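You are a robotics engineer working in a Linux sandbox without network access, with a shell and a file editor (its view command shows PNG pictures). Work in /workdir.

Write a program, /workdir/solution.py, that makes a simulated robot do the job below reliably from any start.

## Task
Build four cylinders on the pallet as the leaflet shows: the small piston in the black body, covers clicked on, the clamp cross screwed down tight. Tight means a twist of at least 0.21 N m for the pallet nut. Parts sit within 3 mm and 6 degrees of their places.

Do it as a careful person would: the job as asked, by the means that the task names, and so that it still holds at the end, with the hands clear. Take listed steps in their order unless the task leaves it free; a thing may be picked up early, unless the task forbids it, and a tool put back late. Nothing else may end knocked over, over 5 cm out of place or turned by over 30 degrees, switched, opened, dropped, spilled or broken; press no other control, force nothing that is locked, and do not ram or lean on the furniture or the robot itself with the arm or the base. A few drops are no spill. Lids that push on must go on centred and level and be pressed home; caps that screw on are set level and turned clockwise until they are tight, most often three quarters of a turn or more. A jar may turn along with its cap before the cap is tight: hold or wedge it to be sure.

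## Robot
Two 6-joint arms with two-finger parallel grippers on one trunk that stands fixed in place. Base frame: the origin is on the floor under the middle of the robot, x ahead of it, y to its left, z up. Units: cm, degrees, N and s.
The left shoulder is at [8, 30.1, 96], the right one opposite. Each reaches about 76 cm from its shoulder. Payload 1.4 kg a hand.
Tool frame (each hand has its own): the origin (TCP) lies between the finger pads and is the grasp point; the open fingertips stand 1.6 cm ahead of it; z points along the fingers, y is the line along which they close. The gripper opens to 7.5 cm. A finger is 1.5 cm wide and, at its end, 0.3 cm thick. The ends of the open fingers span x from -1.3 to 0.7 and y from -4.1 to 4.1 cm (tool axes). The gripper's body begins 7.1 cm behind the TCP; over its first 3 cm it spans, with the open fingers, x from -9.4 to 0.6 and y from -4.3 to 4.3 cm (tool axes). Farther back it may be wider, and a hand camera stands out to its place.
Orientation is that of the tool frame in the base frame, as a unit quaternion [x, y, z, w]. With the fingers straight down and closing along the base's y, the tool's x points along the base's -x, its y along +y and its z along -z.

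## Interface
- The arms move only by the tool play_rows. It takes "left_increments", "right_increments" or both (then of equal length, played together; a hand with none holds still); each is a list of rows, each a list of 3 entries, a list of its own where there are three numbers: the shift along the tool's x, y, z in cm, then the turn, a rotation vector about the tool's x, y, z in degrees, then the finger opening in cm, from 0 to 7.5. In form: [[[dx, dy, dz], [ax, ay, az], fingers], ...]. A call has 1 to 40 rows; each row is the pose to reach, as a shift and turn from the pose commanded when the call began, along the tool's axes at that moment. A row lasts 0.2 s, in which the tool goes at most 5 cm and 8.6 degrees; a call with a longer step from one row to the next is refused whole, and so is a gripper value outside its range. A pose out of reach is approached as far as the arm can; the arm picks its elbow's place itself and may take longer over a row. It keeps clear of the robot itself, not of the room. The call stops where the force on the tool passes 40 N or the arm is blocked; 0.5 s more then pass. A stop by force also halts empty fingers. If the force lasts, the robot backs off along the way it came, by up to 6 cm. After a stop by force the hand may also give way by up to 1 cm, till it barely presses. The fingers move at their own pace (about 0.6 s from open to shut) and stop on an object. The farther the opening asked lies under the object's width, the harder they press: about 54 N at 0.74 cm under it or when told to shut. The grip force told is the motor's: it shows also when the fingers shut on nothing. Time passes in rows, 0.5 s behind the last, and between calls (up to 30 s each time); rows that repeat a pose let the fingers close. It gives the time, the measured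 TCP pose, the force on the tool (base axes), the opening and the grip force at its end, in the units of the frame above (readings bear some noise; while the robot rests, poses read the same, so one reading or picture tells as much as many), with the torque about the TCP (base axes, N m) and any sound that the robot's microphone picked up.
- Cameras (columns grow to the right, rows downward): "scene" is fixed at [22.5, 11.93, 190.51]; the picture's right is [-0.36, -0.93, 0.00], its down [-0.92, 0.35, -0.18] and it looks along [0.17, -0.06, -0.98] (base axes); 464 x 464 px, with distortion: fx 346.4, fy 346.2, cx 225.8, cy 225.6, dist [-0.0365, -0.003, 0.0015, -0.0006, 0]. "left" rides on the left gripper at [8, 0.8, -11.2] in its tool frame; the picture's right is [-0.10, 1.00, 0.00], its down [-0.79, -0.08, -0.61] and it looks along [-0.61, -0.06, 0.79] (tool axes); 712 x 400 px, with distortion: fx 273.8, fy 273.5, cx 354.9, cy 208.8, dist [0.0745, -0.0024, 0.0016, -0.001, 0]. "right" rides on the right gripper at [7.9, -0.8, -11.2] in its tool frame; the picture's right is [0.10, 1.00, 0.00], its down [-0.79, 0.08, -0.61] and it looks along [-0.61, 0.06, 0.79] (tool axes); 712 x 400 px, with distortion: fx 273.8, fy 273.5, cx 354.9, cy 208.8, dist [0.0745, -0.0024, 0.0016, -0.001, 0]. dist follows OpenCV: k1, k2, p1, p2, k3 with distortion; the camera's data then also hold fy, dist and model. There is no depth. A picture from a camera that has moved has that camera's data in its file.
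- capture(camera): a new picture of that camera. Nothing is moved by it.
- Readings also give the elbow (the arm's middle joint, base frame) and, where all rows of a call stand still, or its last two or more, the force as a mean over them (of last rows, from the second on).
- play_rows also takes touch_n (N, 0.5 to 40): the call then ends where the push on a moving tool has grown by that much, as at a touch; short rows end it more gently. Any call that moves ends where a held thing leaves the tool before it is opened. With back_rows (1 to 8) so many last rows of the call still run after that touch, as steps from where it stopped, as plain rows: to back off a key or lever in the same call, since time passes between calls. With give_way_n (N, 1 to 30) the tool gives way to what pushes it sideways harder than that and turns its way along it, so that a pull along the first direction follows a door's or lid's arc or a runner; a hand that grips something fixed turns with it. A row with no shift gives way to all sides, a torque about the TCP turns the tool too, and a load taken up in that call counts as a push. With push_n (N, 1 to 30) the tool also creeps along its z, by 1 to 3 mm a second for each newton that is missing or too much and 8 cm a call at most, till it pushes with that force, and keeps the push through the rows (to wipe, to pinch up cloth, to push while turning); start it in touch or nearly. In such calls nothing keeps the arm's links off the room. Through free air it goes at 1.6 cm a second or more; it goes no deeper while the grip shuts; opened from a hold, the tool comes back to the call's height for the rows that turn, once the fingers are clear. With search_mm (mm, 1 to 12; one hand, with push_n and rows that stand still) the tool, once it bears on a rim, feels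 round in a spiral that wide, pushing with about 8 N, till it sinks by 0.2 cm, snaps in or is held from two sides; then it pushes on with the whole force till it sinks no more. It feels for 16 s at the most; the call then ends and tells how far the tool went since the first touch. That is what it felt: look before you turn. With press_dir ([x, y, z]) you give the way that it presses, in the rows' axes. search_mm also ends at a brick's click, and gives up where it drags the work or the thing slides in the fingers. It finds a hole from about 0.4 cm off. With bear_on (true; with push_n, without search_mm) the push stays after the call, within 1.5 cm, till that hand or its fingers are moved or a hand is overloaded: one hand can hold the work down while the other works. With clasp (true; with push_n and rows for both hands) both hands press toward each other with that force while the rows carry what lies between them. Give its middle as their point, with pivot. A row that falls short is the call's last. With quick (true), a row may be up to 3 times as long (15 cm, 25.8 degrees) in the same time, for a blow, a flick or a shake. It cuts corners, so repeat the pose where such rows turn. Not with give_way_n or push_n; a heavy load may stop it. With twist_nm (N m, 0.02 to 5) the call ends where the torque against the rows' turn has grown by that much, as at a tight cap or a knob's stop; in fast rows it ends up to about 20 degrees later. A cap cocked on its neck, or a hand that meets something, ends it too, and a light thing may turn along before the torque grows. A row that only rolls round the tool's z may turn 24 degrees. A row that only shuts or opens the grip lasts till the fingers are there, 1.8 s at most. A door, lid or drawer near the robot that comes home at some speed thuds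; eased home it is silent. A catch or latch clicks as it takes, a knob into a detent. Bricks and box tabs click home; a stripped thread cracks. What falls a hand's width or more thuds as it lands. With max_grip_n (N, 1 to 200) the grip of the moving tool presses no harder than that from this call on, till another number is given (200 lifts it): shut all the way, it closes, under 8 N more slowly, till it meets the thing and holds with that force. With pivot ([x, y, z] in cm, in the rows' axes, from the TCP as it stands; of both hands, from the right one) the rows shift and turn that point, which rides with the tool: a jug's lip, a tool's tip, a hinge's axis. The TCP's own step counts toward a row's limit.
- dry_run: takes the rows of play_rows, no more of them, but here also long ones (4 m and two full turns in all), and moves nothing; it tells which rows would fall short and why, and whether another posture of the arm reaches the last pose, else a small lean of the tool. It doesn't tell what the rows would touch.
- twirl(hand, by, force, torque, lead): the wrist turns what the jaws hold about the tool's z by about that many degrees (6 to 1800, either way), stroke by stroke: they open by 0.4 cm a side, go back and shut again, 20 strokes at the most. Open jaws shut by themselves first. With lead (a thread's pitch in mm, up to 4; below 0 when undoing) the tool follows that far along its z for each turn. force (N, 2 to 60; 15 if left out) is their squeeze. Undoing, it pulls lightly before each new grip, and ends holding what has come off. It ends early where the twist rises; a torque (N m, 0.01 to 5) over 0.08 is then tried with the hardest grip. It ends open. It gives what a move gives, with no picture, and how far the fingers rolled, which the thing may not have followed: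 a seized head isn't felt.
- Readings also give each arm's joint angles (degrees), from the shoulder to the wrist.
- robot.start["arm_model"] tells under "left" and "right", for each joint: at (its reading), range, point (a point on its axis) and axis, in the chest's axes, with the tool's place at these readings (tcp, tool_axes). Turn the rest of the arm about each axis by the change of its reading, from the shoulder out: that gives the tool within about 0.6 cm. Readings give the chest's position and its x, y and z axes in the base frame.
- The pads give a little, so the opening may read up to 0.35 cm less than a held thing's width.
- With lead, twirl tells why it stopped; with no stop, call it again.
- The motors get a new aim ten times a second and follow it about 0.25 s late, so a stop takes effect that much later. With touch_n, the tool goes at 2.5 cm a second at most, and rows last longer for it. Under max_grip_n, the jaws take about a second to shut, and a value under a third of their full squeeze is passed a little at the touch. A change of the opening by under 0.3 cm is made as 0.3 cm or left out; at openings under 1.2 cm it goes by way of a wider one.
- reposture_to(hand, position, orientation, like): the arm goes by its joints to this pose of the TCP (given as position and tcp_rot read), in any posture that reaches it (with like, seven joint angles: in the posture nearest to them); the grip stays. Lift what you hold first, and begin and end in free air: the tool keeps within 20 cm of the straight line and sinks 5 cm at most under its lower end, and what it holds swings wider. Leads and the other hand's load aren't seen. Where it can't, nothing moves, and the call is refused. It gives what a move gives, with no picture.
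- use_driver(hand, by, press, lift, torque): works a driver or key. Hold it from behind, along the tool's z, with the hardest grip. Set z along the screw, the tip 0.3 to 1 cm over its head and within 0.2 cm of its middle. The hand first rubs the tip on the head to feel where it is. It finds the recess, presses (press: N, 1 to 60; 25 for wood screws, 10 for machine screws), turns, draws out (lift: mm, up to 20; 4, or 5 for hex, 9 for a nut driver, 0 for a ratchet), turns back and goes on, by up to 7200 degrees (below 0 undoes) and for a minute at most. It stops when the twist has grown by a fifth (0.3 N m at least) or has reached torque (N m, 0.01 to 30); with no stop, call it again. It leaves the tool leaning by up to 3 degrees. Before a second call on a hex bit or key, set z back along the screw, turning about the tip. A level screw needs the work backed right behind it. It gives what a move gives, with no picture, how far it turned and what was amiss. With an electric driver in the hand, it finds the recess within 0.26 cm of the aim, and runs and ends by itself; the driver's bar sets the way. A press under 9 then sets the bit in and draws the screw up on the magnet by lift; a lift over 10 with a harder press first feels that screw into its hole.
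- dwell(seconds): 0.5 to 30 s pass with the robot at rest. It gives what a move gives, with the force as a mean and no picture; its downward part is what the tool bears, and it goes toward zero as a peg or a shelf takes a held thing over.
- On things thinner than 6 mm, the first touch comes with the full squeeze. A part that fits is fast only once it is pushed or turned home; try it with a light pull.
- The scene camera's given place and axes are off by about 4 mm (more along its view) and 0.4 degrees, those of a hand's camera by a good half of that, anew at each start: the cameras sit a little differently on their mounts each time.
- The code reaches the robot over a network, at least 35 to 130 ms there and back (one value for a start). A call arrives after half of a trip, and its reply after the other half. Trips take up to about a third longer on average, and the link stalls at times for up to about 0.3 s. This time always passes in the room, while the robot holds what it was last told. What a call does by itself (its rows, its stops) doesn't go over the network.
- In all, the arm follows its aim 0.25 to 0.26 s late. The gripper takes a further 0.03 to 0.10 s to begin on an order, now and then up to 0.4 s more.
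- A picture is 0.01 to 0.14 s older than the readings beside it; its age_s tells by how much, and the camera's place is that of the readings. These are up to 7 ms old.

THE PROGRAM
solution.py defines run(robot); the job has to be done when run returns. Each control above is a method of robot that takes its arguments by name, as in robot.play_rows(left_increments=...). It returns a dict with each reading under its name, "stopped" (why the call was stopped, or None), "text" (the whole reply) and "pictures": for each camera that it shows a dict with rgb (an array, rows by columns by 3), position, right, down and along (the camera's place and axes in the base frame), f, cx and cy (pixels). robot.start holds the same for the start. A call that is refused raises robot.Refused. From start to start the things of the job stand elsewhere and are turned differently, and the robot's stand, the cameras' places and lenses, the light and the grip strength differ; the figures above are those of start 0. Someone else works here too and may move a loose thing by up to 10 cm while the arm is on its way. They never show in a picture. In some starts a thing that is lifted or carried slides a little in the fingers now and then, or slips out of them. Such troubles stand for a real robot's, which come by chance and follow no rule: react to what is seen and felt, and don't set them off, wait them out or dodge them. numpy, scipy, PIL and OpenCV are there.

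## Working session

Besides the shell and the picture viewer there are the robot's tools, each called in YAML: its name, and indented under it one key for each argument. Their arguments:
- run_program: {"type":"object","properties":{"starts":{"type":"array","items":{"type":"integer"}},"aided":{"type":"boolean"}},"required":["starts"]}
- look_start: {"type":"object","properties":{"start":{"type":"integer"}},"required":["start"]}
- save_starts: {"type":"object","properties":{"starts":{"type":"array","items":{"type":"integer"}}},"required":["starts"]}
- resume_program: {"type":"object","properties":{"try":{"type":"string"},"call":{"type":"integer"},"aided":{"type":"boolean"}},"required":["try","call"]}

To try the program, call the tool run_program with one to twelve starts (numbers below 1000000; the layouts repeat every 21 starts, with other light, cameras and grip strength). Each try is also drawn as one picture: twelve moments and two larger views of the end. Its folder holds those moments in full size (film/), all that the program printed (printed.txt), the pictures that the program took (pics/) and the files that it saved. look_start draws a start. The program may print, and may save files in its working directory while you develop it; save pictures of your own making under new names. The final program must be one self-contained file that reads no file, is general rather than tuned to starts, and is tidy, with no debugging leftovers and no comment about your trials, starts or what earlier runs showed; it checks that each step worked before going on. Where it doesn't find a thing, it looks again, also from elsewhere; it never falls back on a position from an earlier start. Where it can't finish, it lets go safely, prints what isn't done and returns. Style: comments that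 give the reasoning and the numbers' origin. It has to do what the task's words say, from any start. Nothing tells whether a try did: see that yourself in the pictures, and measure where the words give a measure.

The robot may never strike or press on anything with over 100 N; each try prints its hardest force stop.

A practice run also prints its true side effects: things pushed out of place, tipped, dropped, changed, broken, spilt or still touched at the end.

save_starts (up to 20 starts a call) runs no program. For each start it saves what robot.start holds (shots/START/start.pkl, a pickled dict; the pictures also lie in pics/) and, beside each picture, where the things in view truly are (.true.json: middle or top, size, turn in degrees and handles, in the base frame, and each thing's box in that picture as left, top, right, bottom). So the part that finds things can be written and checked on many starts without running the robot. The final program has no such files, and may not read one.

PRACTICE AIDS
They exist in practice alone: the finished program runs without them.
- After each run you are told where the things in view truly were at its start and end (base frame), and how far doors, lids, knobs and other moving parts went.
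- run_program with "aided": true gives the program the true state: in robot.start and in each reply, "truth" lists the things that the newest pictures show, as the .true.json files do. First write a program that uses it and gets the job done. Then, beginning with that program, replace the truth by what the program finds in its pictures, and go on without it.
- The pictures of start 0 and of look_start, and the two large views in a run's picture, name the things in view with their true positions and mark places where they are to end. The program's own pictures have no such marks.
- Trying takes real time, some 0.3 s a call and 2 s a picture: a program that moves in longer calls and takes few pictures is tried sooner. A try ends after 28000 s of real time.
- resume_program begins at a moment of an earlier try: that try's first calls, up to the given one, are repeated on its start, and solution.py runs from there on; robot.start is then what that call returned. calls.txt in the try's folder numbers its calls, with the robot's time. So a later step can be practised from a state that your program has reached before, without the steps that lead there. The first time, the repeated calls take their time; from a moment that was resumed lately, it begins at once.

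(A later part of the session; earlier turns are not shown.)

```bash
cd /workdir && ls && wc -l src/* && grep -n "def " src/s60_world.py
```

```text
__pycache__
build.sh
dev.py
dev_tail.py
ex_base.py
old
pics
runs
shots
solution.py
src
start0
tmp
    22 src/s00_head.py
    76 src/s10_geom.py
   127 src/s20_shape.py
   195 src/s30_parts.py
   217 src/s40_fit.py
    60 src/s45_hand.py
   106 src/s50_kin.py
   247 src/s55_find.py
   423 src/s60_world.py
    74 src/s65_room.py
   243 src/s70_arm.py
   323 src/s75_plan.py
   713 src/s80_job.py
  2826 total
5:    def __init__(self, kind, at, slot):
14:    def __init__(self, side, given_mount, slot):
22:    def hold_doubt(self, spread):
36:    def __init__(self, picture, eye, read):
40:    def camera(self, values=None):
43:    def hand(self):
48:    def shows(self, thing):
51:    def astray(self, fixed):
59:def least_share(kind):
64:def convincing(kind, share, count):
77:    def __init__(self):
89:    def mark_safe(self):
95:    def add_eye(self, side, given_mount):
99:    def add(self, kind, at):
109:    def lay(self, thing, at, spread=(0.4, 0.4, 0.4, 5, 5, 5)):
116:    def put(self, thing, at, spread):
121:    def forget(self, thing):
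125:    def drop(self, thing):
130:    def unsettle(self, eye):
135:    def stir(self, thing, spread):
139:    def scatter(self, thing):
142:    def standing(self):
145:    def all_of(self, kind):
148:    def placed(self, kind):
151:    def shunned(self, kind):
156:    def open_view(self, eye, data, reading):
171:    def in_view(self, view):
182:    def background(self, view, without=()):
187:    def fit(self, view, things, scatter):
208:    def fit_load(self, view):
250:    def learn(self, view, scatter=None):
275:    def shade(self, view, at, radius, heights):
288:    def judge_shades(self, view, thing):
301:    def judge_pins(self, view, base):
310:    def update(self, view, things, fit, slopes, doubt):
332:    def confirm(self, view, kind, at, without=()):
349:    def discover(self, view, kinds):
380:    def loose_search(self, view, kind, without=()):
383:    def on_bench(self, places):
391:    def discover_fallen(self, searches, kind, middle, reach, seats=(), guesses=(), checked=()):
```

```bash
cd /workdir && cat src/s60_world.py
```

```text
# ---------------------------------------------------------------- what is where


class Thing:
    def __init__(self, kind, at, slot):
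        self.kind, self.at, self.slot = kind, at, slot
        # How often in a row it hasn't shown where it should, and how bright its walls have looked.
        self.placed, self.misses, self.shades = False, 0, []


class Eye:
    """A hand's camera: its mount as given and as found, and the errors of the arm that carries it."""

    def __init__(self, side, given_mount, slot):
        self.errors, self.slot = Errors(side), slot
        self.given_mount = self.mount = given_mount
        self.gain, self.opening = None, 7.5
        # The thing in the fingers and its width there.
        # Its pose in the tool frame: now, when it last slid, and at first.
        self.load = self.girth = self.hold = self.taken = self.first = None

    def hold_doubt(self, spread):
        """A covariance for steps of the load in its own frame, from their spread at the pads: level along the pads,
        across them, and up.
        Every part is gripped by a round wall, so it turns about its own axis as easily as between the pads."""
        tool = inv(self.taken)
        across = unit(tool[:3, 1] * [1, 1, 0])
        pads = pose(carry(tool, PAD), np.c_[np.cross(across, UP), across, UP])
        slopes = np.array([step_of(pads @ step_pose(0.01 * e) @ inv(pads)) * 100 for e in np.eye(6)]).T
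        return slopes * np.square(spread) @ slopes.T + np.diag([0, 0, 0, 0, 0, spread[4] ** 2])


class View:
    """What one picture told: per thing its pose, the share of its edges that were found, and how many there were."""

    def __init__(self, picture, eye, read):
        self.picture, self.eye, self.read = picture, eye, read
        self.poses, self.shares, self.counts = {}, {}, {}

    def camera(self, values=None):
        return self.eye.errors.true(self.read, values) @ self.eye.mount

    def hand(self):
        eye = self.eye
        load = [(eye.load.kind.shape, inv(eye.mount) @ eye.hold)] if eye.load else []
        return hand_solids(inv(eye.mount), eye.opening) + load

    def shows(self, thing):
        return self.shares.get(thing, 0) >= least_share(thing.kind) and self.counts[thing] >= 4

    def astray(self, fixed):
        """Whether things are well in view, and yet none of them fits.
        With fixed, only those count that can't have moved."""
        seen = [t for t, count in self.counts.items() if count > 30 and t is not self.eye.load
                and (t.placed and t.kind in (BASE, PALLET, CROSS) or not fixed)]
        return bool(seen) and not any(self.shows(t) for t in seen)


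def least_share(kind):
    """The share of its edges that a thing shows where it truly is.  Bare metal shows fewer."""
    return 0.45 if kind in (SPRING, BODIES[SILVER], *PISTONS) else 0.55


def convincing(kind, share, count):
    """Whether a fit is good enough to tell a part that wasn't known to be there."""
    return share >= least_share(kind) + 0.2 and count >= (6 if kind is SPRING else 12)


class World:
    """A Kalman filter over both arms' errors and the poses of all things, fed by the hands' pictures."""

    # What a single picture gets wrong about a thing however many edges it shows: cm and degrees.
    SCATTER = np.array([0.025, 0.025, 0.025, 0.15, 0.15, 0.15])
    # How well a part's pose at the pads is known when it has been taken, and when it may have slid between them.
    FIRM, LOOSE = (0.06, 0.05, 0.06, 0.4, 0.8, 0.4), (0.15, 0.06, 0.4, 0.6, 4.0, 0.6)

    def __init__(self):
        self.doubt = np.diag(np.tile(Errors.SPREAD, 2) ** 2)
        self.eyes, self.things = [], []
        # For each kind, the places that a part of it has gone from; and the kinds of those that have only just fallen.
        self.gone, self.dropped = {}, []
        # The kind, the place and the hand's yaw, for each time that a hand has come for a part in vain.
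        self.in_vain = []
        # The middles of 1 cm cells over all that the arms reach, and which of them have been seen as bare wood.
        self.cells = np.stack(np.meshgrid(np.arange(15.0, 90), np.arange(-70.0, 80), indexing="ij"), -1)
        self.bare = np.zeros(self.cells.shape[:2], bool)
        self.safe = self.bare.copy()

    def mark_safe(self):
        """Seen from outside, the bench's wooden side passes for more of its top.  So nothing is put down except between
        places where things have stood."""
        sides = ConvexHull(np.concatenate([columns_of(t)[:, :2] for t in self.things])).equations
        self.safe = (self.cells @ sides[:, :2].T + sides[:, 2] < 0).all(-1)

    def add_eye(self, side, given_mount):
        self.eyes.append(Eye(side, given_mount, len(self.eyes) * len(Errors.SPREAD)))
        return self.eyes[-1]

    def add(self, kind, at):
        """A part that has been found.
        It is a missing one, if it lies where that stood or there would be too many otherwise."""
        lost = sorted((t for t in self.all_of(kind) if t.misses), key=lambda t: norm(t.at[:2, 3] - at[:2, 3]))
        if lost and (norm(lost[0].at[:2, 3] - at[:2, 3]) < 2 * kind.radius or len(self.all_of(kind)) >= kind.count):
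            self.things.remove(lost[0])
        self.things.append(Thing(kind, at, len(self.doubt)))
        self.doubt = np.pad(self.doubt, (0, 6))
        return self.things[-1]

    def lay(self, thing, at, spread=(0.4, 0.4, 0.4, 5, 5, 5)):
        """The thing is now at this pose, give or take these shifts and turns along and about the base's axes."""
        own = slice(thing.slot, thing.slot + 6)
        self.doubt[own] = self.doubt[:, own] = 0
        self.doubt[own, own] = np.diag(spread) ** 2
        thing.at, thing.misses = at, 0

    def put(self, thing, at, spread):
        """The thing now stands upright here, give or take spread (cm)."""
        yaw_spread = min(np.degrees(spread / thing.kind.radius), 6.0) if thing.kind.period else 0.01
        self.lay(thing, upright(*at[:3, 3], yaw_of(at)), (spread, spread, 0, 0, 0, yaw_spread))

    def forget(self, thing):
        self.things.remove(thing)
        self.gone.setdefault(thing.kind, []).append(thing.at[:2, 3])

    def drop(self, thing):
        if thing in self.things:
            self.forget(thing)
            self.dropped.append(thing.kind)

    def unsettle(self, eye):
        """The hand may be far from where it is thought to be, in this posture."""
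        local = np.arange(len(Errors.SPREAD))[Errors.LOCAL] + eye.slot
        self.doubt[local, local] += np.repeat([0.6, 1.5], 3) ** 2

    def stir(self, thing, spread):
        """The thing has been touched, and may have moved by that much."""
        self.doubt[[thing.slot, thing.slot + 1], [thing.slot, thing.slot + 1]] += spread ** 2

    def scatter(self, thing):
        return self.SCATTER * (4 if thing.kind is SPRING else 1)

    def standing(self):
        return [t for t in self.things if all(t is not eye.load for eye in self.eyes)]

    def all_of(self, kind):
        return [t for t in self.things if t.kind is kind]

    def placed(self, kind):
        return sum(t.placed for t in self.all_of(kind))

    def shunned(self, kind):
        """The places where a hand has come in vain again and again.  Something else looks like such a part there."""
        places = [place for other, place, _ in self.in_vain if other is kind]
        return [a for a in places if sum(norm(a - b) < 2 for b in places) > 3]

    def open_view(self, eye, data, reading):
        """The camera's place is reckoned from the tool's reading, since the hand is steered by that reading."""
        view = View(Picture(data, eye.gain), eye, reading)
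        eye.gain = view.picture.gain
        errors = eye.errors
        q = joints_for(errors.side, view.read)[0]
        kept = errors.fading(q)
        local = np.arange(len(Errors.SPREAD))[Errors.LOCAL] + eye.slot
        errors.values[Errors.LOCAL] *= kept
        errors.posture = q
        self.doubt[local] *= kept
        self.doubt[:, local] *= kept
        self.doubt[local, local] += (1 - kept ** 2) * Errors.SPREAD[Errors.LOCAL] ** 2
        return view

    def in_view(self, view):
        to_camera = inv(view.camera())
        found = []
        for thing in self.standing():
            middle = carry(to_camera @ thing.at, UP * thing.kind.height / 2)
            corners = carry(to_camera @ thing.at, np.r_[ring(thing.kind.radius, 0, 6), [UP * thing.kind.height]])
            shown = view.picture.inside(view.picture.project(corners), 0) & (corners[:, 2] > 3)
            if norm(middle) < 55 and shown.any():
                found.append(thing)
        return found

    def background(self, view, without=()):
        to_camera = inv(view.camera())
        return ([(t.kind.shape, to_camera @ t.at) for t in self.in_view(view) if t not in without and not t.misses]
                + [(TABLE, to_camera @ pose(UP * TABLE_Z))])

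    def fit(self, view, things, scatter):
        """Fits the things to the view.  Returns the fit, and its unknowns' slopes and covariance."""
        eye, camera = view.eye, view.camera()
        to_camera, values = inv(camera), eye.errors.values
        slopes = np.zeros((6 + 6 * len(things), len(self.doubt)))
        for k, e in enumerate(np.eye(len(values))):
            slopes[:6, eye.slot + k] = step_of(inv(view.camera(values + 0.01 * e)) @ camera) * 100
        for i, thing in enumerate(things):
            slopes[6 + 6 * i:12 + 6 * i, thing.slot:thing.slot + 6] = block_diag(thing.at[:3, :3].T, thing.at[:3, :3].T)
        spread = [[0.02] * 3 + [0.04] * 3] + [scatter.get(t, self.scatter(t)) for t in things]
        doubt = slopes @ self.doubt @ slopes.T + np.diag(np.concatenate(spread) ** 2)
        solids = [(t.kind.sunk if t.placed else t.kind.shape, to_camera @ t.at) for t in things]
        # The first search along each edge reaches over two standard deviations of where the things show.
        shifts = [np.sqrt(np.trace(doubt[:3, :3]) + np.trace(doubt[6 + 6 * i:9 + 6 * i, 6 + 6 * i:9 + 6 * i]))
                  / norm(at[:3, 3]) for i, (_, at) in enumerate(solids)]
        pixels = 1.2 * view.picture.focal[0] * (max(shifts, default=0) + np.radians(np.sqrt(np.trace(doubt[3:6, 3:6]))))
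        reaches = [r for r in (13, 8, 5) if r < 1.6 * pixels] + [4, 2]
        search = int(min(pixels, 40)) if pixels > 8 else 0
        fit = Fit(view.picture, solids, doubt, self.background(view, things), view.hand(), reaches, search)
        return fit, slopes, doubt

    def fit_load(self, view):
        """Finds where the part sits in the fingers.  Its place on the bench told its distance from the camera better
        than its size does, so that is kept unless the picture shows that it has slid."""
        eye = view.eye
        loose, firm = eye.hold_doubt(self.LOOSE), eye.hold_doubt(self.FIRM)
        down = inv(view.camera())[:3, :3] @ -UP
        fit = None
        # A part slides the way its weight pulls it, by up to a centimetre at a time, and may turn meanwhile; its axis
        # stays midway between the fingers.  Such a fit is believed only where it shows clearly more edges.  A spring
        # shows too few for that, and each of its turns looks like its end.
        slides = np.arange(0, 1.4 if eye.girth == eye.load.kind.width else 2.8, 0.45)
        yaws = sorted(range(-20, 21, 4), key=abs) if eye.load.kind.period else (0,)
        guesses = [(slide, yaw, (5, 3, 2) if slide else (8, 5, 3, 2)) for yaw in yaws for slide in slides]
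        for slide, yaw, reaches in [(0, 0, (4, 2))] + guesses:
            if yaw and needed > 0.8:
                break
            first = moved(inv(eye.mount) @ eye.taken @ upright(0, 0, 0, yaw), slide * down)
            other = Fit(view.picture, [(eye.load.kind.close_up, first)], block_diag(1e-6 * np.eye(6), loose),
                        self.background(view), hand_solids(inv(eye.mount), eye.opening), reaches)
            centred = abs(carry(eye.mount @ other.poses[0], np.outer((0, 3), UP))[:, 1]).max() < 0.3
            if fit is None:
                fit, start, needed = other, eye.taken, max(other.shares[0] + 0.08, 0.65)
            elif centred and other.shares[0] > needed and other.counts[0] > 32:
                fit, start, needed = other, eye.mount @ first, other.shares[0]
            if needed > 0.95 or eye.load.kind is SPRING:
                break
        view.shares[eye.load], view.counts[eye.load] = fit.shares[0], fit.counts[0]
        view.load_fit = fit  # dev
        if not view.shows(eye.load):
            return
        own = inv(fit.doubt[6:, 6:])
        noise = inv(own - 0.999 * inv(loose))
        seen = noise @ own @ fit.state[6:]
        noise += np.diag(self.scatter(eye.load) ** 2)
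        surprise = seen @ np.linalg.solve(firm + noise, seen)
        slid = surprise > 16 and fit.shares[0] > 0.65 and fit.counts[0] > 32 or not np.allclose(start, eye.taken)
        doubt = loose if slid else firm
        eye.hold = start @ step_pose(doubt @ np.linalg.solve(doubt + noise, seen))
        note("    hold", "share %.2f/%d" % (fit.shares[0], fit.counts[0]), "surprise %.1f" % surprise, "loose", fit.state[6:], "used", step_of(inv(eye.taken) @ eye.hold))
        if slid:
            eye.taken = eye.hold

    def learn(self, view, scatter=None):
        """Fits all that the view should show, and takes what fits into the filter."""
        eye = view.eye
        if eye.load:
            self.fit_load(view)
        # A spring inside its body shows too little of itself.
        things = tried = [t for t in self.in_view(view) if not (t.placed and t.kind is SPRING)]
        for _ in range(3):
            if not things:
                break
            fit, slopes, doubt = self.fit(view, things, scatter or {})
            for thing, share, count in zip(things, fit.shares, fit.counts):
                view.shares[thing], view.counts[thing] = share, count
            # A thing that doesn't fit has been moved, or is hidden by something unknown; it mustn't pull the rest.
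            wrong = [t for t in things if view.counts[t] >= 4 and not view.shows(t)]
            if not wrong:
                self.update(view, things, fit, slopes, doubt)
                break
            things = [t for t in things if t not in wrong]
        for thing in tried:
            if view.counts[thing] >= 4:
                thing.misses = 0 if view.shows(thing) or thing.placed else thing.misses + 1
            if view.shows(thing) and not thing.placed:
                self.judge_shades(view, thing)

    def shade(self, view, at, radius, heights):
        """How bright an upright round wall looks against the wood: a list of one number, or of none if it is hidden."""
        camera = view.camera()
        facing = np.degrees(np.arctan2(*carry(inv(at), camera[:3, 3])[1::-1]))
        wall = np.concatenate([ring(radius, z, 7, facing - 55, facing + 55) for z in heights])
        points = carry(inv(camera) @ at, wall)
        pixels = view.picture.project(points)
        depth = cast(self.background(view) + view.hand(), points / points[:, 2:])[0]
        seen = view.picture.inside(pixels) & (depth > points[:, 2] - 0.3)
        if seen.sum() < 6:
            return []
        return [np.median(view.picture.sample(view.picture.rgb, pixels[seen, None]).sum(-1)) / COLOUR[WOOD].sum()]

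    def judge_shades(self, view, thing):
        """Black or silver: that tells two bodies apart, and the pallet's ends.  All views have a say."""
        if thing.kind in (BODIES[BLACK], BODIES[SILVER]):
            thing.shades += self.shade(view, thing.at, 1.98, (1.2, 2.4))
            if thing.shades:
                thing.kind = BODIES[BLACK if np.median(thing.shades) < BLACK_WALL else SILVER]
        elif thing.kind is PALLET:
            thing.shades += [(shade - BLACK_RING) * (1 if stuff == SILVER else -1)
                             for spot, stuff in NESTS if stuff != RED
                             for shade in self.shade(view, thing.at @ pose((*spot, 0)), 2.45, (1.1, 1.3))]
            if sum(thing.shades) < 0:
                thing.at, thing.shades = thing.at @ upright(0, 0, 0, 180), [-shade for shade in thing.shades]

    def judge_pins(self, view, base):
        """Only its pins tell the base plate's ends apart.
        Returns how many more edges speak for its yaw than against."""
        at, doubt = inv(view.camera()) @ view.poses[base], np.diag(np.repeat([0.01, 0.01, 0.03, 0.1], 3) ** 2)
        room = self.background(view, [base]) + [(BARE_PLATE, at)]
        fits = [Fit(view.picture, [(PIN_PAIR, at @ upright(0, 0, 0, yaw))], doubt, room, view.hand(), (2, 2))
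                for yaw in (0, 180)]
        return (fits[0].shares[0] - fits[1].shares[0]) * min(fit.counts[0] for fit in fits)

    def update(self, view, things, fit, slopes, doubt):
        eye = view.eye
        gain = self.doubt @ slopes.T @ inv(doubt)
        self.doubt -= gain @ (doubt - fit.doubt) @ gain.T
        self.doubt = (self.doubt + self.doubt.T) / 2
        change = gain @ fit.state
        # The errors act on the camera's pose not quite linearly; a second step makes up for that.
        own = slice(eye.slot, eye.slot + len(Errors.SPREAD))
        camera = view.camera()
        left_over = slopes[:6] @ change - step_of(inv(view.camera(eye.errors.values + change[own])) @ camera)
        pull, spread = slopes[:6, own], Errors.SPREAD ** 2
        change[own] += spread * (pull.T @ np.linalg.solve(pull * spread @ pull.T, left_over))
        for other in self.eyes:
            other.errors.values += change[other.slot:other.slot + len(Errors.SPREAD)]
        for thing in self.things:
            step = change[thing.slot:thing.slot + 6]
            thing.at = pose(thing.at[:3, 3] + step[:3], turn(step[3:]) @ thing.at[:3, :3])
        camera = view.camera()
        for thing, at in zip(things, fit.poses):
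            view.poses[thing] = camera @ at
        view.fit = fit  # dev

    def confirm(self, view, kind, at, without=()):
        """Fits one part by itself near a pose.  Returns the share of its edges found, their number and its pose."""
        camera = view.camera()
        to_camera = inv(camera)
        room = self.background(view, without)
        # While the arm's errors are little known, the bench top's height and slope in the picture are so too.
        own = slice(view.eye.slot, view.eye.slot + 6)
        loose = np.sqrt(np.diag(self.doubt)[own] / Errors.SPREAD[:6] ** 2)[3:5].max()
        spread = np.r_[[0.01] * 6, 0.5, 0.5, 0.05 + 1.5 * loose, [0.2 + 4 * loose] * 2, 5.0 if kind.period else 0.01]
        doubt = np.diag(spread ** 2)
        tries = []
        for yaw in (0, 180) if kind.period == 360 else (0,):
            fit = Fit(view.picture, [(kind.shape, to_camera @ at @ upright(0, 0, 0, yaw))], doubt, room, view.hand(),
                      reaches=(13, 8, 5, 3, 2) if kind.period else (4, 3, 2))
            tries.append((fit.shares[0], fit.counts[0], camera @ fit.poses[0]))
        return max(tries, key=lambda found: found[0])

    def discover(self, view, kinds):
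        """Adds the unknown standing parts of these kinds that the view shows, and forgets those that are gone."""
        camera = view.camera()
        to_camera = inv(camera)
        search = Search(view.picture, camera, self.background(view)[:-1] + view.hand())
        for thing in [t for t in self.standing() if t.misses]:
            _, _, radius, top = thing.kind.columns[0]
            spots = carry(thing.at, ring(0.6 * radius, 0, 6))[:, :2]
            if all(search.wood_at(spots, height).all() for height in (0, top)):
                self.forget(thing)
        new = []
        for kind in kinds:
            for at, score in search.places(kind):
                shunned = any(norm(at[:2, 3] - place) < 3 for place in self.shunned(kind))
                if shunned or score < (0.85 if kind is SPRING else 0.6):
                    continue
                share, count, at = self.confirm(view, kind, at)
                # What seems to stand inside a known thing is that thing, seen from elsewhere.
                apart = all(norm((t.at - at)[:2, 3]) > max(t.kind.columns[0, 2], kind.columns[0, 2]) + 0.7
                            for t in self.standing() if not t.misses)
                if convincing(kind, share, count) and apart:
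                    new.append(self.add(kind, at))
                    self.put(new[-1], pose((*at[:2, 3], TABLE_Z), at[:3, :3]), 2.0 if kind is BASE else 0.4)
                    search.explain([(kind.shape, to_camera @ at)])
                    self.things = [t for t in self.things
                                   if not (t.misses and norm(t.at[:2, 3] - at[:2, 3]) < kind.width / 2 + 1)]
        note("looked for", [k.name for k in kinds] if len(kinds) < 9 else "all", "new", [(t.kind.name, t.at[:2, 3]) for t in new])
        near = norm(self.cells - camera[:2, 3], axis=-1) < 3.1 * (camera[2, 3] - TABLE_Z)
        self.bare[near] |= search.wood_at(self.cells[near])
        return new

    def loose_search(self, view, kind, without=()):
        return LooseSearch(view.picture, view.camera(), self.background(view, without), view.hand(), kind)

    def on_bench(self, places):
        """Those of the places where wood or the base plate has been seen, or that lie in a small gap between such."""
        base = self.all_of(BASE)[0]
        plate = (abs((self.cells - base.at[:2, 3]) @ base.at[:2, :2]) < [10, 7.2]).all(-1)
        bench = cv2.morphologyEx(np.pad(self.bare | plate, 9).astype(np.uint8), cv2.MORPH_CLOSE, np.ones((13, 13)))
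        i, j = np.rint(places[:, :2] - self.cells[0, 0] + 9).astype(int).clip(0, np.array(bench.shape) - 1).T
        return places[bench[i, j] > 0]

    def discover_fallen(self, searches, kind, middle, reach, seats=(), guesses=(), checked=()):
        """The pose in which a part that may have fallen fits the pictures best, or None.  It is near one of the seats
        or guesses, or within reach of middle and not at a place that has been checked.
        In its seat, metal mirrors the body."""
        grid = self.on_bench(searches[0].grid(kind, middle, reach))
        for place in [*checked, *self.shunned(kind)]:
            grid = grid[norm(grid[:, :2] - place, axis=1) > 3]
        columns = np.concatenate([columns_of(t) for t in self.standing() if t.placed])
        likely = loose_poses(searches, kind, grid, columns)[:60 + 15 * len(searches)]
        if kind in BODIES.values():
            # A body is nearly as long as it is wide, so its colours don't tell which way it lies.
            likely += [way for at in guesses for way in lying_ways(at, BODY_TOP / 2, 20)]
        fits = [LooseFit(searches, kind, at) for at in likely] + [landed(searches, kind, at) for at in seats]
        fits += [LooseFit(searches, kind, at, (0.3, 8.0)) for at in guesses]
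        fits = [fit for fit in fits if convincing(kind, fit.share, fit.count) and kind.lowest(fit.at) > TABLE_Z - 0.7]
        fits.sort(key=LooseFit.merit, reverse=True)
        best = next((fit for fit in fits if any(norm((fit.at - at)[:3, 3]) < 0.4 for at in seats)
                     or has_colours(searches, kind, fit.at)), None)
        if not best:
            return None
        if kind in BODIES.values():
            # Turned end for end a body has the same outline; only its bore tells which way it lies.
            twin = LooseFit(searches, kind, best.at @ pose(UP * BODY_TOP, turn([180, 0, 0])), (0.03, 0.5))
            best = max(best, twin, key=lambda fit: fit.inner if fit.count else -np.inf)
        note("    loose", len(fits), best.share, best.count, best.inner)
        if kind is SPRING and len(searches) > 1:
            poses = [pose(carry(best.at, UP * 0.75) - UP * 0.75)] + lying_ways(best.at, 0.75, 6)
            ratios = [np.divide(*sum(search.coils(at) for search in searches)) for at in poses]
            note("    coils", ratios[0], max(ratios))
            return poses[np.argmax(ratios)] if max(ratios) > 1.4 else None
        return best.at
```

```bash
cd /workdir && sed -n 1,330p src/s80_job.py
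```

```text
# ---------------------------------------------------------------- the job

# How far a part that was just let go may be from where it should be: cm and degrees.
UNSEATED = np.array([0.05, 0.05, 0.3, 1.5, 1.5, 0.3])
# How well three views tell the pose of a part that doesn't stand upright.
LYING = (0.15, 0.15, 0.15, 3, 3, 3)
# The twist (N m) to read beyond the idle one.  The task asks for 0.21; the joints' friction may feign 0.1 more.
TIGHT = 0.36


class Seat:
    """Where a part belongs: over a point of another thing.  Heights are those of its underside in that thing's frame:
    at home, where it first meets something on the way down, and where the fingers let it go.  From up to slack above
    that, it falls or is pressed the rest of the way."""

    def __init__(self, kind, parent, spot, home, entry, release=None, slack=0.3):
        self.kind, self.parent, self.spot, self.slack = kind, parent, spot, slack
        self.home, self.entry, self.release = home, entry, home if release is None else release
        self.thing = None

    def at(self, height):
        return self.parent.at @ pose((*self.spot, height))

    def landings(self):
        """The poses in which a part may end that falls straight onto the seat."""
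        poses = [self.at(height) for height in {self.home, self.release}]
        # A piston's head may jam in the bore, at 12 degrees if small and up to 22 if large, or lodge aslant in its
        # mouth.  Each way has the height about which it leans, the lean, and the place of its foot from there.
        ways = ((0.9, 12, (0, 0, -0.36)), (1.05, 22, (0, 0, -0.36)), (2.1, 45, (-0.4, 0, -0.2)))
        for height, lean, foot in ways if self.kind in PISTONS else ():
            poses += [self.at(height) @ pose(axes=turn(UP * yaw) @ turn([0, lean, 0])) @ pose(foot)
                      for yaw in range(0, 360, 24)]
        return poses

    def holds(self, at):
        """Whether a part at this pose has found the way in, so that it needs only to be helped home."""
        askew = abs(wrap(yaw_of(at) - yaw_of(self.parent.at), self.kind.period)) if self.kind.period else 0
        return (norm((at - self.at(0))[:2, 3]) < 0.4 and at[2, 3] < self.at(self.entry)[2, 3] + 0.2 and askew < 5
                and lean_of(at) < (30 if self.kind in PISTONS else 20))

    def fits(self, at):
        """Whether a part at this pose is home.
        The task allows 0.3 cm and 6 degrees; a picture tells them to 0.1 cm and a degree."""
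        off = (at - self.at(self.home))[:3, 3]
        return norm(off[:2]) < 0.25 and off[2] < 0.2 and lean_of(at) < 4


class Job:
    # Where each hand looks from: the bearing (outward) and distance from its arm's root, the height, the yaw off that
    # bearing and the tilt.  The first views show the base plate, and the postures differ enough to tell the errors.
    OUTLOOKS = ((-25, 47, 92, -25, 15), (-38, 41, 95, 0, 5), (-48, 32, 95, 25, -8), (-12, 27, 95, 0, -12),
                (22, 33, 95, 10, 0), (3, 45, 95, 0, 12))
    PARK = (25, 30, 97, 0, 0)

    def __init__(self, robot):
        self.world = World()
        self.arms = [Arm(robot, self.world, name) for name in ("left", "right")]
        self.planner = Planner(self.world, self.arms)
        self.parked, self.helped, self.twist = set(), [], 0.0
        self.to_do = ["the pallet on the pins", "the bodies in their rings", "the pistons", "the springs",
                      "the covers clicked on", "the clamp cross", "the nut screwed tight"]

    @staticmethod
    def outlook(arm, bearing, distance, height, yaw, tilt):
        place = root_of(arm.side) * [1, 1, 0] + turn(UP * arm.side * bearing)[:, 0] * distance + UP * height
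        return pose(place, orient(arm.side * (bearing + yaw), tilt))

    def park(self, arm):
        if arm not in self.parked:
            arm.travel(self.outlook(arm, *self.PARK), self.planner.room())
            self.parked.add(arm)

    def travel(self, arm, goal, opening=None):
        """Only one arm works at a time; the other waits at its own side."""
        self.park(self.arms[arm is self.arms[0]])
        self.parked.discard(arm)
        arm.travel(goal, self.planner.room(), opening)

    def working(self):
        return min(self.arms, key=lambda arm: arm in self.parked)

    def survey(self):
        """Finds each camera's place on its hand, the base plate, the arms' errors and the parts."""
        world = self.world
        # The hands start high above the bench, but one may be in the other's way.
        for arm in self.arms:
            arm.play(line(arm.aim, self.outlook(arm, *self.PARK), 4.6))
        for askew in (0, -12, 12):
            shots = [(arm.eye, *shot) for arm in self.arms for shot in self.sweep(arm, askew)]
            # All else is measured against the base plate, so a picture that shows it comes first.
            for k, shot in enumerate(shots):
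                for base in world.discover(world.open_view(*shot), [BASE])[:1]:
                    base.placed, votes = True, 0
                    for view in (world.open_view(*shot) for shot in shots[k:] + shots[:k]):
                        world.learn(view)
                        votes += world.judge_pins(view, base) if base in view.poses and view.shows(base) else 0
                        world.discover(view, KINDS[1:])
                    base.at = base.at @ upright(0, 0, 0, 0 if votes > 0 else 180)
                    world.mark_safe()
                    note("counts", [(k.name, len(self.world.all_of(k))) for k in KINDS if len(self.world.all_of(k)) != k.count])
                    return
        raise Hopeless("the base plate isn't to be seen")

    def sweep(self, arm, askew):
        """One hand's round of pictures, each with its reading.  They also tell where its camera sits."""
        shots = []
        for bearing, *rest in self.OUTLOOKS:
            rows = line(arm.aim, self.outlook(arm, bearing + askew, *rest), 4.6)
            arm.play(rows + rows[-1:])
            shots.append(arm.picture())
        arm.play(line(arm.aim, self.outlook(arm, *self.PARK), 4.6))
        self.parked.add(arm)
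        arm.eye.mount = fit_mount([Picture(data) for data, _ in shots], arm.eye.given_mount, arm.width)
        note("mount", step_of(arm.eye.given_mount @ inv(arm.eye.mount)))
        return shots

    def look(self, arm, scatter=None):
        """A picture from where the hand is.  What isn't where it was, or is still missing, is looked for in it."""
        view = arm.look(scatter)
        kinds = [kind for kind in KINDS
                 if sum(not t.misses for t in self.world.all_of(kind)) < kind.count and kind not in self.world.dropped]
        if kinds:
            self.world.discover(view, kinds)
        return view

    def look_at(self, place, yaw=0, scatter=None):
        """A picture of a place on the bench, taken from 15 cm before it by the nearer arm."""
        arm = min(self.arms, key=lambda arm: norm((place[:2] - root_of(arm.side)[:2])) - 6 * (arm not in self.parked))
        out = place[:2] - root_of(arm.side)[:2]
        bearing = np.degrees(np.arctan2(out[1], out[0]))
        distance = np.clip(norm(out) - 8, 26, 58)
        # The camera, 8 cm behind and 11 cm above the tool, looks 38 degrees farther ahead than the fingers point.
        sight = np.degrees(np.arctan2(norm(out) - distance + 8, 25))
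        tilt = np.clip(sight - 30 + np.clip(distance - 42, 0, 20), -15, 30)
        at = self.outlook(arm, arm.side * bearing, distance, 89, 0, tilt)
        spin = upright(*place[:2], 0, yaw) @ inv(upright(*place[:2], 0))
        self.travel(arm, arm.within_reach(spin @ at), 7.5)
        return self.look(arm, scatter)

    def peer(self, place, yaw):
        """A picture of a place from 21 cm, where there is room for that."""
        posture = self.planner.view_posture(place, yaw, self.working())
        if not posture:
            return self.look_at(place, yaw)
        self.travel(*posture, 7.5)
        return self.look(posture[0])

    def free(self, kind):
        return [t for t in self.world.all_of(kind) if not (t.placed or t.misses)]

    def outposts(self, kind, count):
        """Places and yaws to look for a part from: round where the last ones have gone, then all over the bench."""
        near = [place + by for place in self.world.gone.get(kind, [])[-count:]
                for by in ((0, 0), (-7, 7), (-7, -7), (8, 0))]
        bench = [np.array([x, y], float) for y in (52, 32, 12, -8, -28, -48) for x in (30, 48, 66)]
        return [(place, yaw) for places in (near, bench) for yaw in (0, 35, -35) for place in places]

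    def spot_fallen(self, view, kind, place, checked, seats=()):
        """The part that this view shows lying about, or None.
        One outline suits many poses, so three more views decide."""
        world = self.world
        first = world.loose_search(view, kind)
        for _ in range(3):
            at = world.discover_fallen([first], kind, place, 18, seats, checked=checked)
            if at is None:
                return None
            note("FALLEN?", kind.name, at[:3, 3], "lean %.0f" % lean_of(at))
            spot = carry(at, UP * kind.height / 2)
            look = self.look_at if kind.period else self.peer
            searches = [world.loose_search(look(spot, yaw), kind) for yaw in (40, 0, -40)]
            at = world.discover_fallen(searches, kind, spot[:2], 5, seats, [at])
            if len(self.free(kind)) + world.placed(kind) >= kind.count:
                return None
            if at is not None:
                note("FALLEN", kind.name, at[:3, 3], "lean %.0f" % lean_of(at))
                thing = world.add(kind, at)
                if kind.fallen(at):
                    world.lay(thing, at, LYING)
                else:
                    world.put(thing, pose((*at[:2, 3], TABLE_Z), at[:3, :3]), 0.2)
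                return thing
            checked.append(spot[:2])
        return None

    def trace(self, seat=None):
        """Looks where the parts that have just fallen are.  Returns the one that has fallen into the seat, or None."""
        world, lucky = self.world, None
        while world.dropped:
            kind, checked = world.dropped[-1], []
            seats = seat.landings() if seat and seat.kind is kind else []
            found = (self.spot_fallen(self.look_at(place, yaw), kind, place, checked, seats)
                     for place, yaw in self.outposts(kind, 1))
            thing = next(filter(None, found), None)
            if thing and seats and seat.holds(thing.at):
                world.put(thing, thing.at, 0.1)
                thing.placed, lucky = True, thing
            world.dropped.pop()
        return lucky

    def find(self, kind):
        """Looks for a free part, standing or fallen."""
        for thing in [t for t in self.world.all_of(kind) if t.misses]:
            self.world.gone.setdefault(kind, []).append(thing.at[:2, 3])
        checked = []
        for place, yaw in self.outposts(kind, 2):
            view = self.look_at(place, yaw)
            if self.free(kind) or self.spot_fallen(view, kind, place, checked) or self.free(kind):
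                return
        raise Hopeless(f"no {kind.name} is to be found within reach")

    def make_way(self, things, most):
        """The cheapest hop that makes one of these parts easier to take, or None.
        Each gets so many such hops at most."""
        hops = {self.planner.make_way(thing): thing for thing in things if self.helped.count(thing) < most}
        hop = cheapest(hops)
        if hop:
            self.helped.append(hops[hop])
        return hop

    def choose(self, seat, askew):
        """The first hop for the free part of the right kind that is easiest to bring.  A fallen one comes first, since
        it may lie in the way."""
        kind, planner = seat.kind, self.planner
        if not self.free(kind):
            self.find(kind)
        goal, rise = seat.at(seat.release), seat.entry - seat.release + HOVER
        for fallen in (True, False):
            things = [thing for thing in self.free(kind) if kind.fallen(thing.at) == fallen]
            steady = [thing for thing in things if lean_of(thing.at) < 35]
            hop = cheapest(planner.plan(thing, goal, rise, False, askew) for thing in steady)
            if not (hop and hop.cost < HOP_COST + 2):
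                hop = (cheapest(planner.plan(thing, goal, rise, True, askew) for thing in steady)
                       or cheapest(planner.stand_up(thing) for thing in things if fallen and not kind.period)
                       or self.make_way(steady, 4))
            if hop:
                return hop
        # A fallen one may lie otherwise than it seemed to, or be something that looks alike: it is looked for anew.
        doubtful = [thing for thing in self.free(kind) if kind.fallen(thing.at)]
        for thing in doubtful:
            self.world.in_vain.append((kind, thing.at[:2, 3], 0.0))
            self.world.drop(thing)
        raise (Trouble if doubtful else Hopeless)(f"no {kind.name} is within reach")

    def take(self, hop):
        """Closes the fingers on the part.
        Returns False where it or its neighbours weren't where they had been seen."""
        thing, arm, kind, eye = hop.thing, hop.arm, hop.thing.kind, hop.arm.eye
        note("HOP", thing.kind.name, thing.at[:2, 3], arm.name, "cost %.1f" % hop.cost, "tilt %.0f" % (180 - lean_of(hop.axes)), "yaw %.0f" % (yaw_of(hop.axes) % 360 - 180), type(hop.grip).__name__, "lean %.0f to %.0f" % (lean_of(thing.at), lean_of(hop.goal)), hop.goal[:3, 3], hop.last)
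        planned = thing.at

        def grip():
            return arm.within_reach(hop.grip.pose(thing.at, hop.axes), 51.55)

        def as_planned(view):
            gap = self.planner.room_round(thing).clearance(grip(), hand_points(arm.width))
            note("gap", gap, "miss", (arm.tool() - grip())[:3, 3])
            return (view.shows(thing) and thing in self.world.things and thing.kind is kind and gap > 0.1
                    and norm((thing.at - planned)[:2, 3]) < 1.5 and norm(turn_of(inv(planned) @ thing.at)) < 20)

        def lies_otherwise(view):
            across, along = coils(view.picture, inv(view.camera()) @ thing.at, view.hand())
            note("coils", across / along)
            return across < 1.1 * along

        self.world.stir(thing, 0.1)
        above = max(4.5, kind.height - hop.grip.height + 1.5)
        self.travel(arm, arm.within_reach(moved(grip(), UP * above)), hop.grip.opening)
        if not as_planned(self.look(arm)):
            return False
        if arm.go(moved(grip(), UP * 0.5), 1.2):
            raise Trouble(f"the hand met something over the {kind.name}")
        arm.settle(grip(), 0.8 * hop.grip.slack, 0.8 * hop.grip.slack)
        view = self.look(arm)
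        if not as_planned(view):
            return False
        wrong = kind is SPRING and lies_otherwise(view)
        if not wrong:
            arm.settle(grip(), hop.grip.slack, hop.grip.slack)
            arm.grip(0)
        if wrong or not -0.5 < arm.width - kind.width < 0.2:
            arm.grip(hop.grip.opening)
            self.world.drop(thing)
            return False
        # The fingers centre the part between them.
        hold = inv(arm.tool()) @ thing.at
        axis_at_pads = carry(hold, UP * (hop.grip.height + 0.7))
        note("taken", kind.name, "width", arm.width, "off", axis_at_pads)
        eye.load, eye.girth = thing, kind.width
        eye.first = eye.taken = eye.hold = moved(hold, (0, -axis_at_pads[1], 0))
        return True

    def insert(self, arm, seat, yaw):
        """Lowers the part in the fingers onto its seat, turned to about that yaw."""
        eye, kind = arm.eye, seat.kind
        outward = arm.outward(seat.at(0))

        def aim(height):
            at = seat.at(height)
            askew = wrap(yaw_of(at) - yaw, kind.period) if kind.period else 0
            return upright(*at[:3, 3] + offset, yaw + askew) @ inv(eye.hold)

        # On a rim the soft arm slides outward sooner than inward, so the first aim lies a little short.
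        offset = -0.05 * outward
        self.travel(arm, arm.within_reach(aim(seat.entry + HOVER)))
        for along, across in ((-0.05, 0), (-0.05, 0), (-0.25, 0), (0.15, 0), (-0.05, 0.22), (-0.05, -0.22)):
            offset = along * outward + across * np.cross(UP, outward)
            self.line_up(arm, lambda above: aim(seat.entry + above))
            first = max(seat.entry - 0.6, seat.release)
            if self.lower(arm, aim, first, min(seat.slack, 0.3)):
                # From here on the part is guided.  Pulling it up again could lift what it sits in.
                if first > seat.release:
                    self.lower(arm, aim, seat.release, seat.slack)
                return
            arm.go(arm.within_reach(aim(seat.entry + HOVER + 0.3)), 0.8, learn=0)
        raise Trouble(f"the {kind.name} doesn't go in")

    def line_up(self, arm, aim):
        """Comes down in steps to just over the seat, each step making up for what the last one missed.
        Friction holds the joints back by the same amount only while they keep their direction,
        so after a miss at the end the part is lifted and comes down anew."""
        for last in (False, False, True):
            self.look(arm)
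            arm.go(aim(1.35), 0.5)
            arm.go(aim(0.9), 0.5)
            self.look(arm)
            arm.go(aim(0.55), 0.5, 0.7)
            arm.go(aim(0.22), 0.5, 0.6)
            miss = (arm.tool() - aim(0.22))[:3, 3]
            note("m4", miss)
            if norm(miss[:2]) < 0.13 or last:
```

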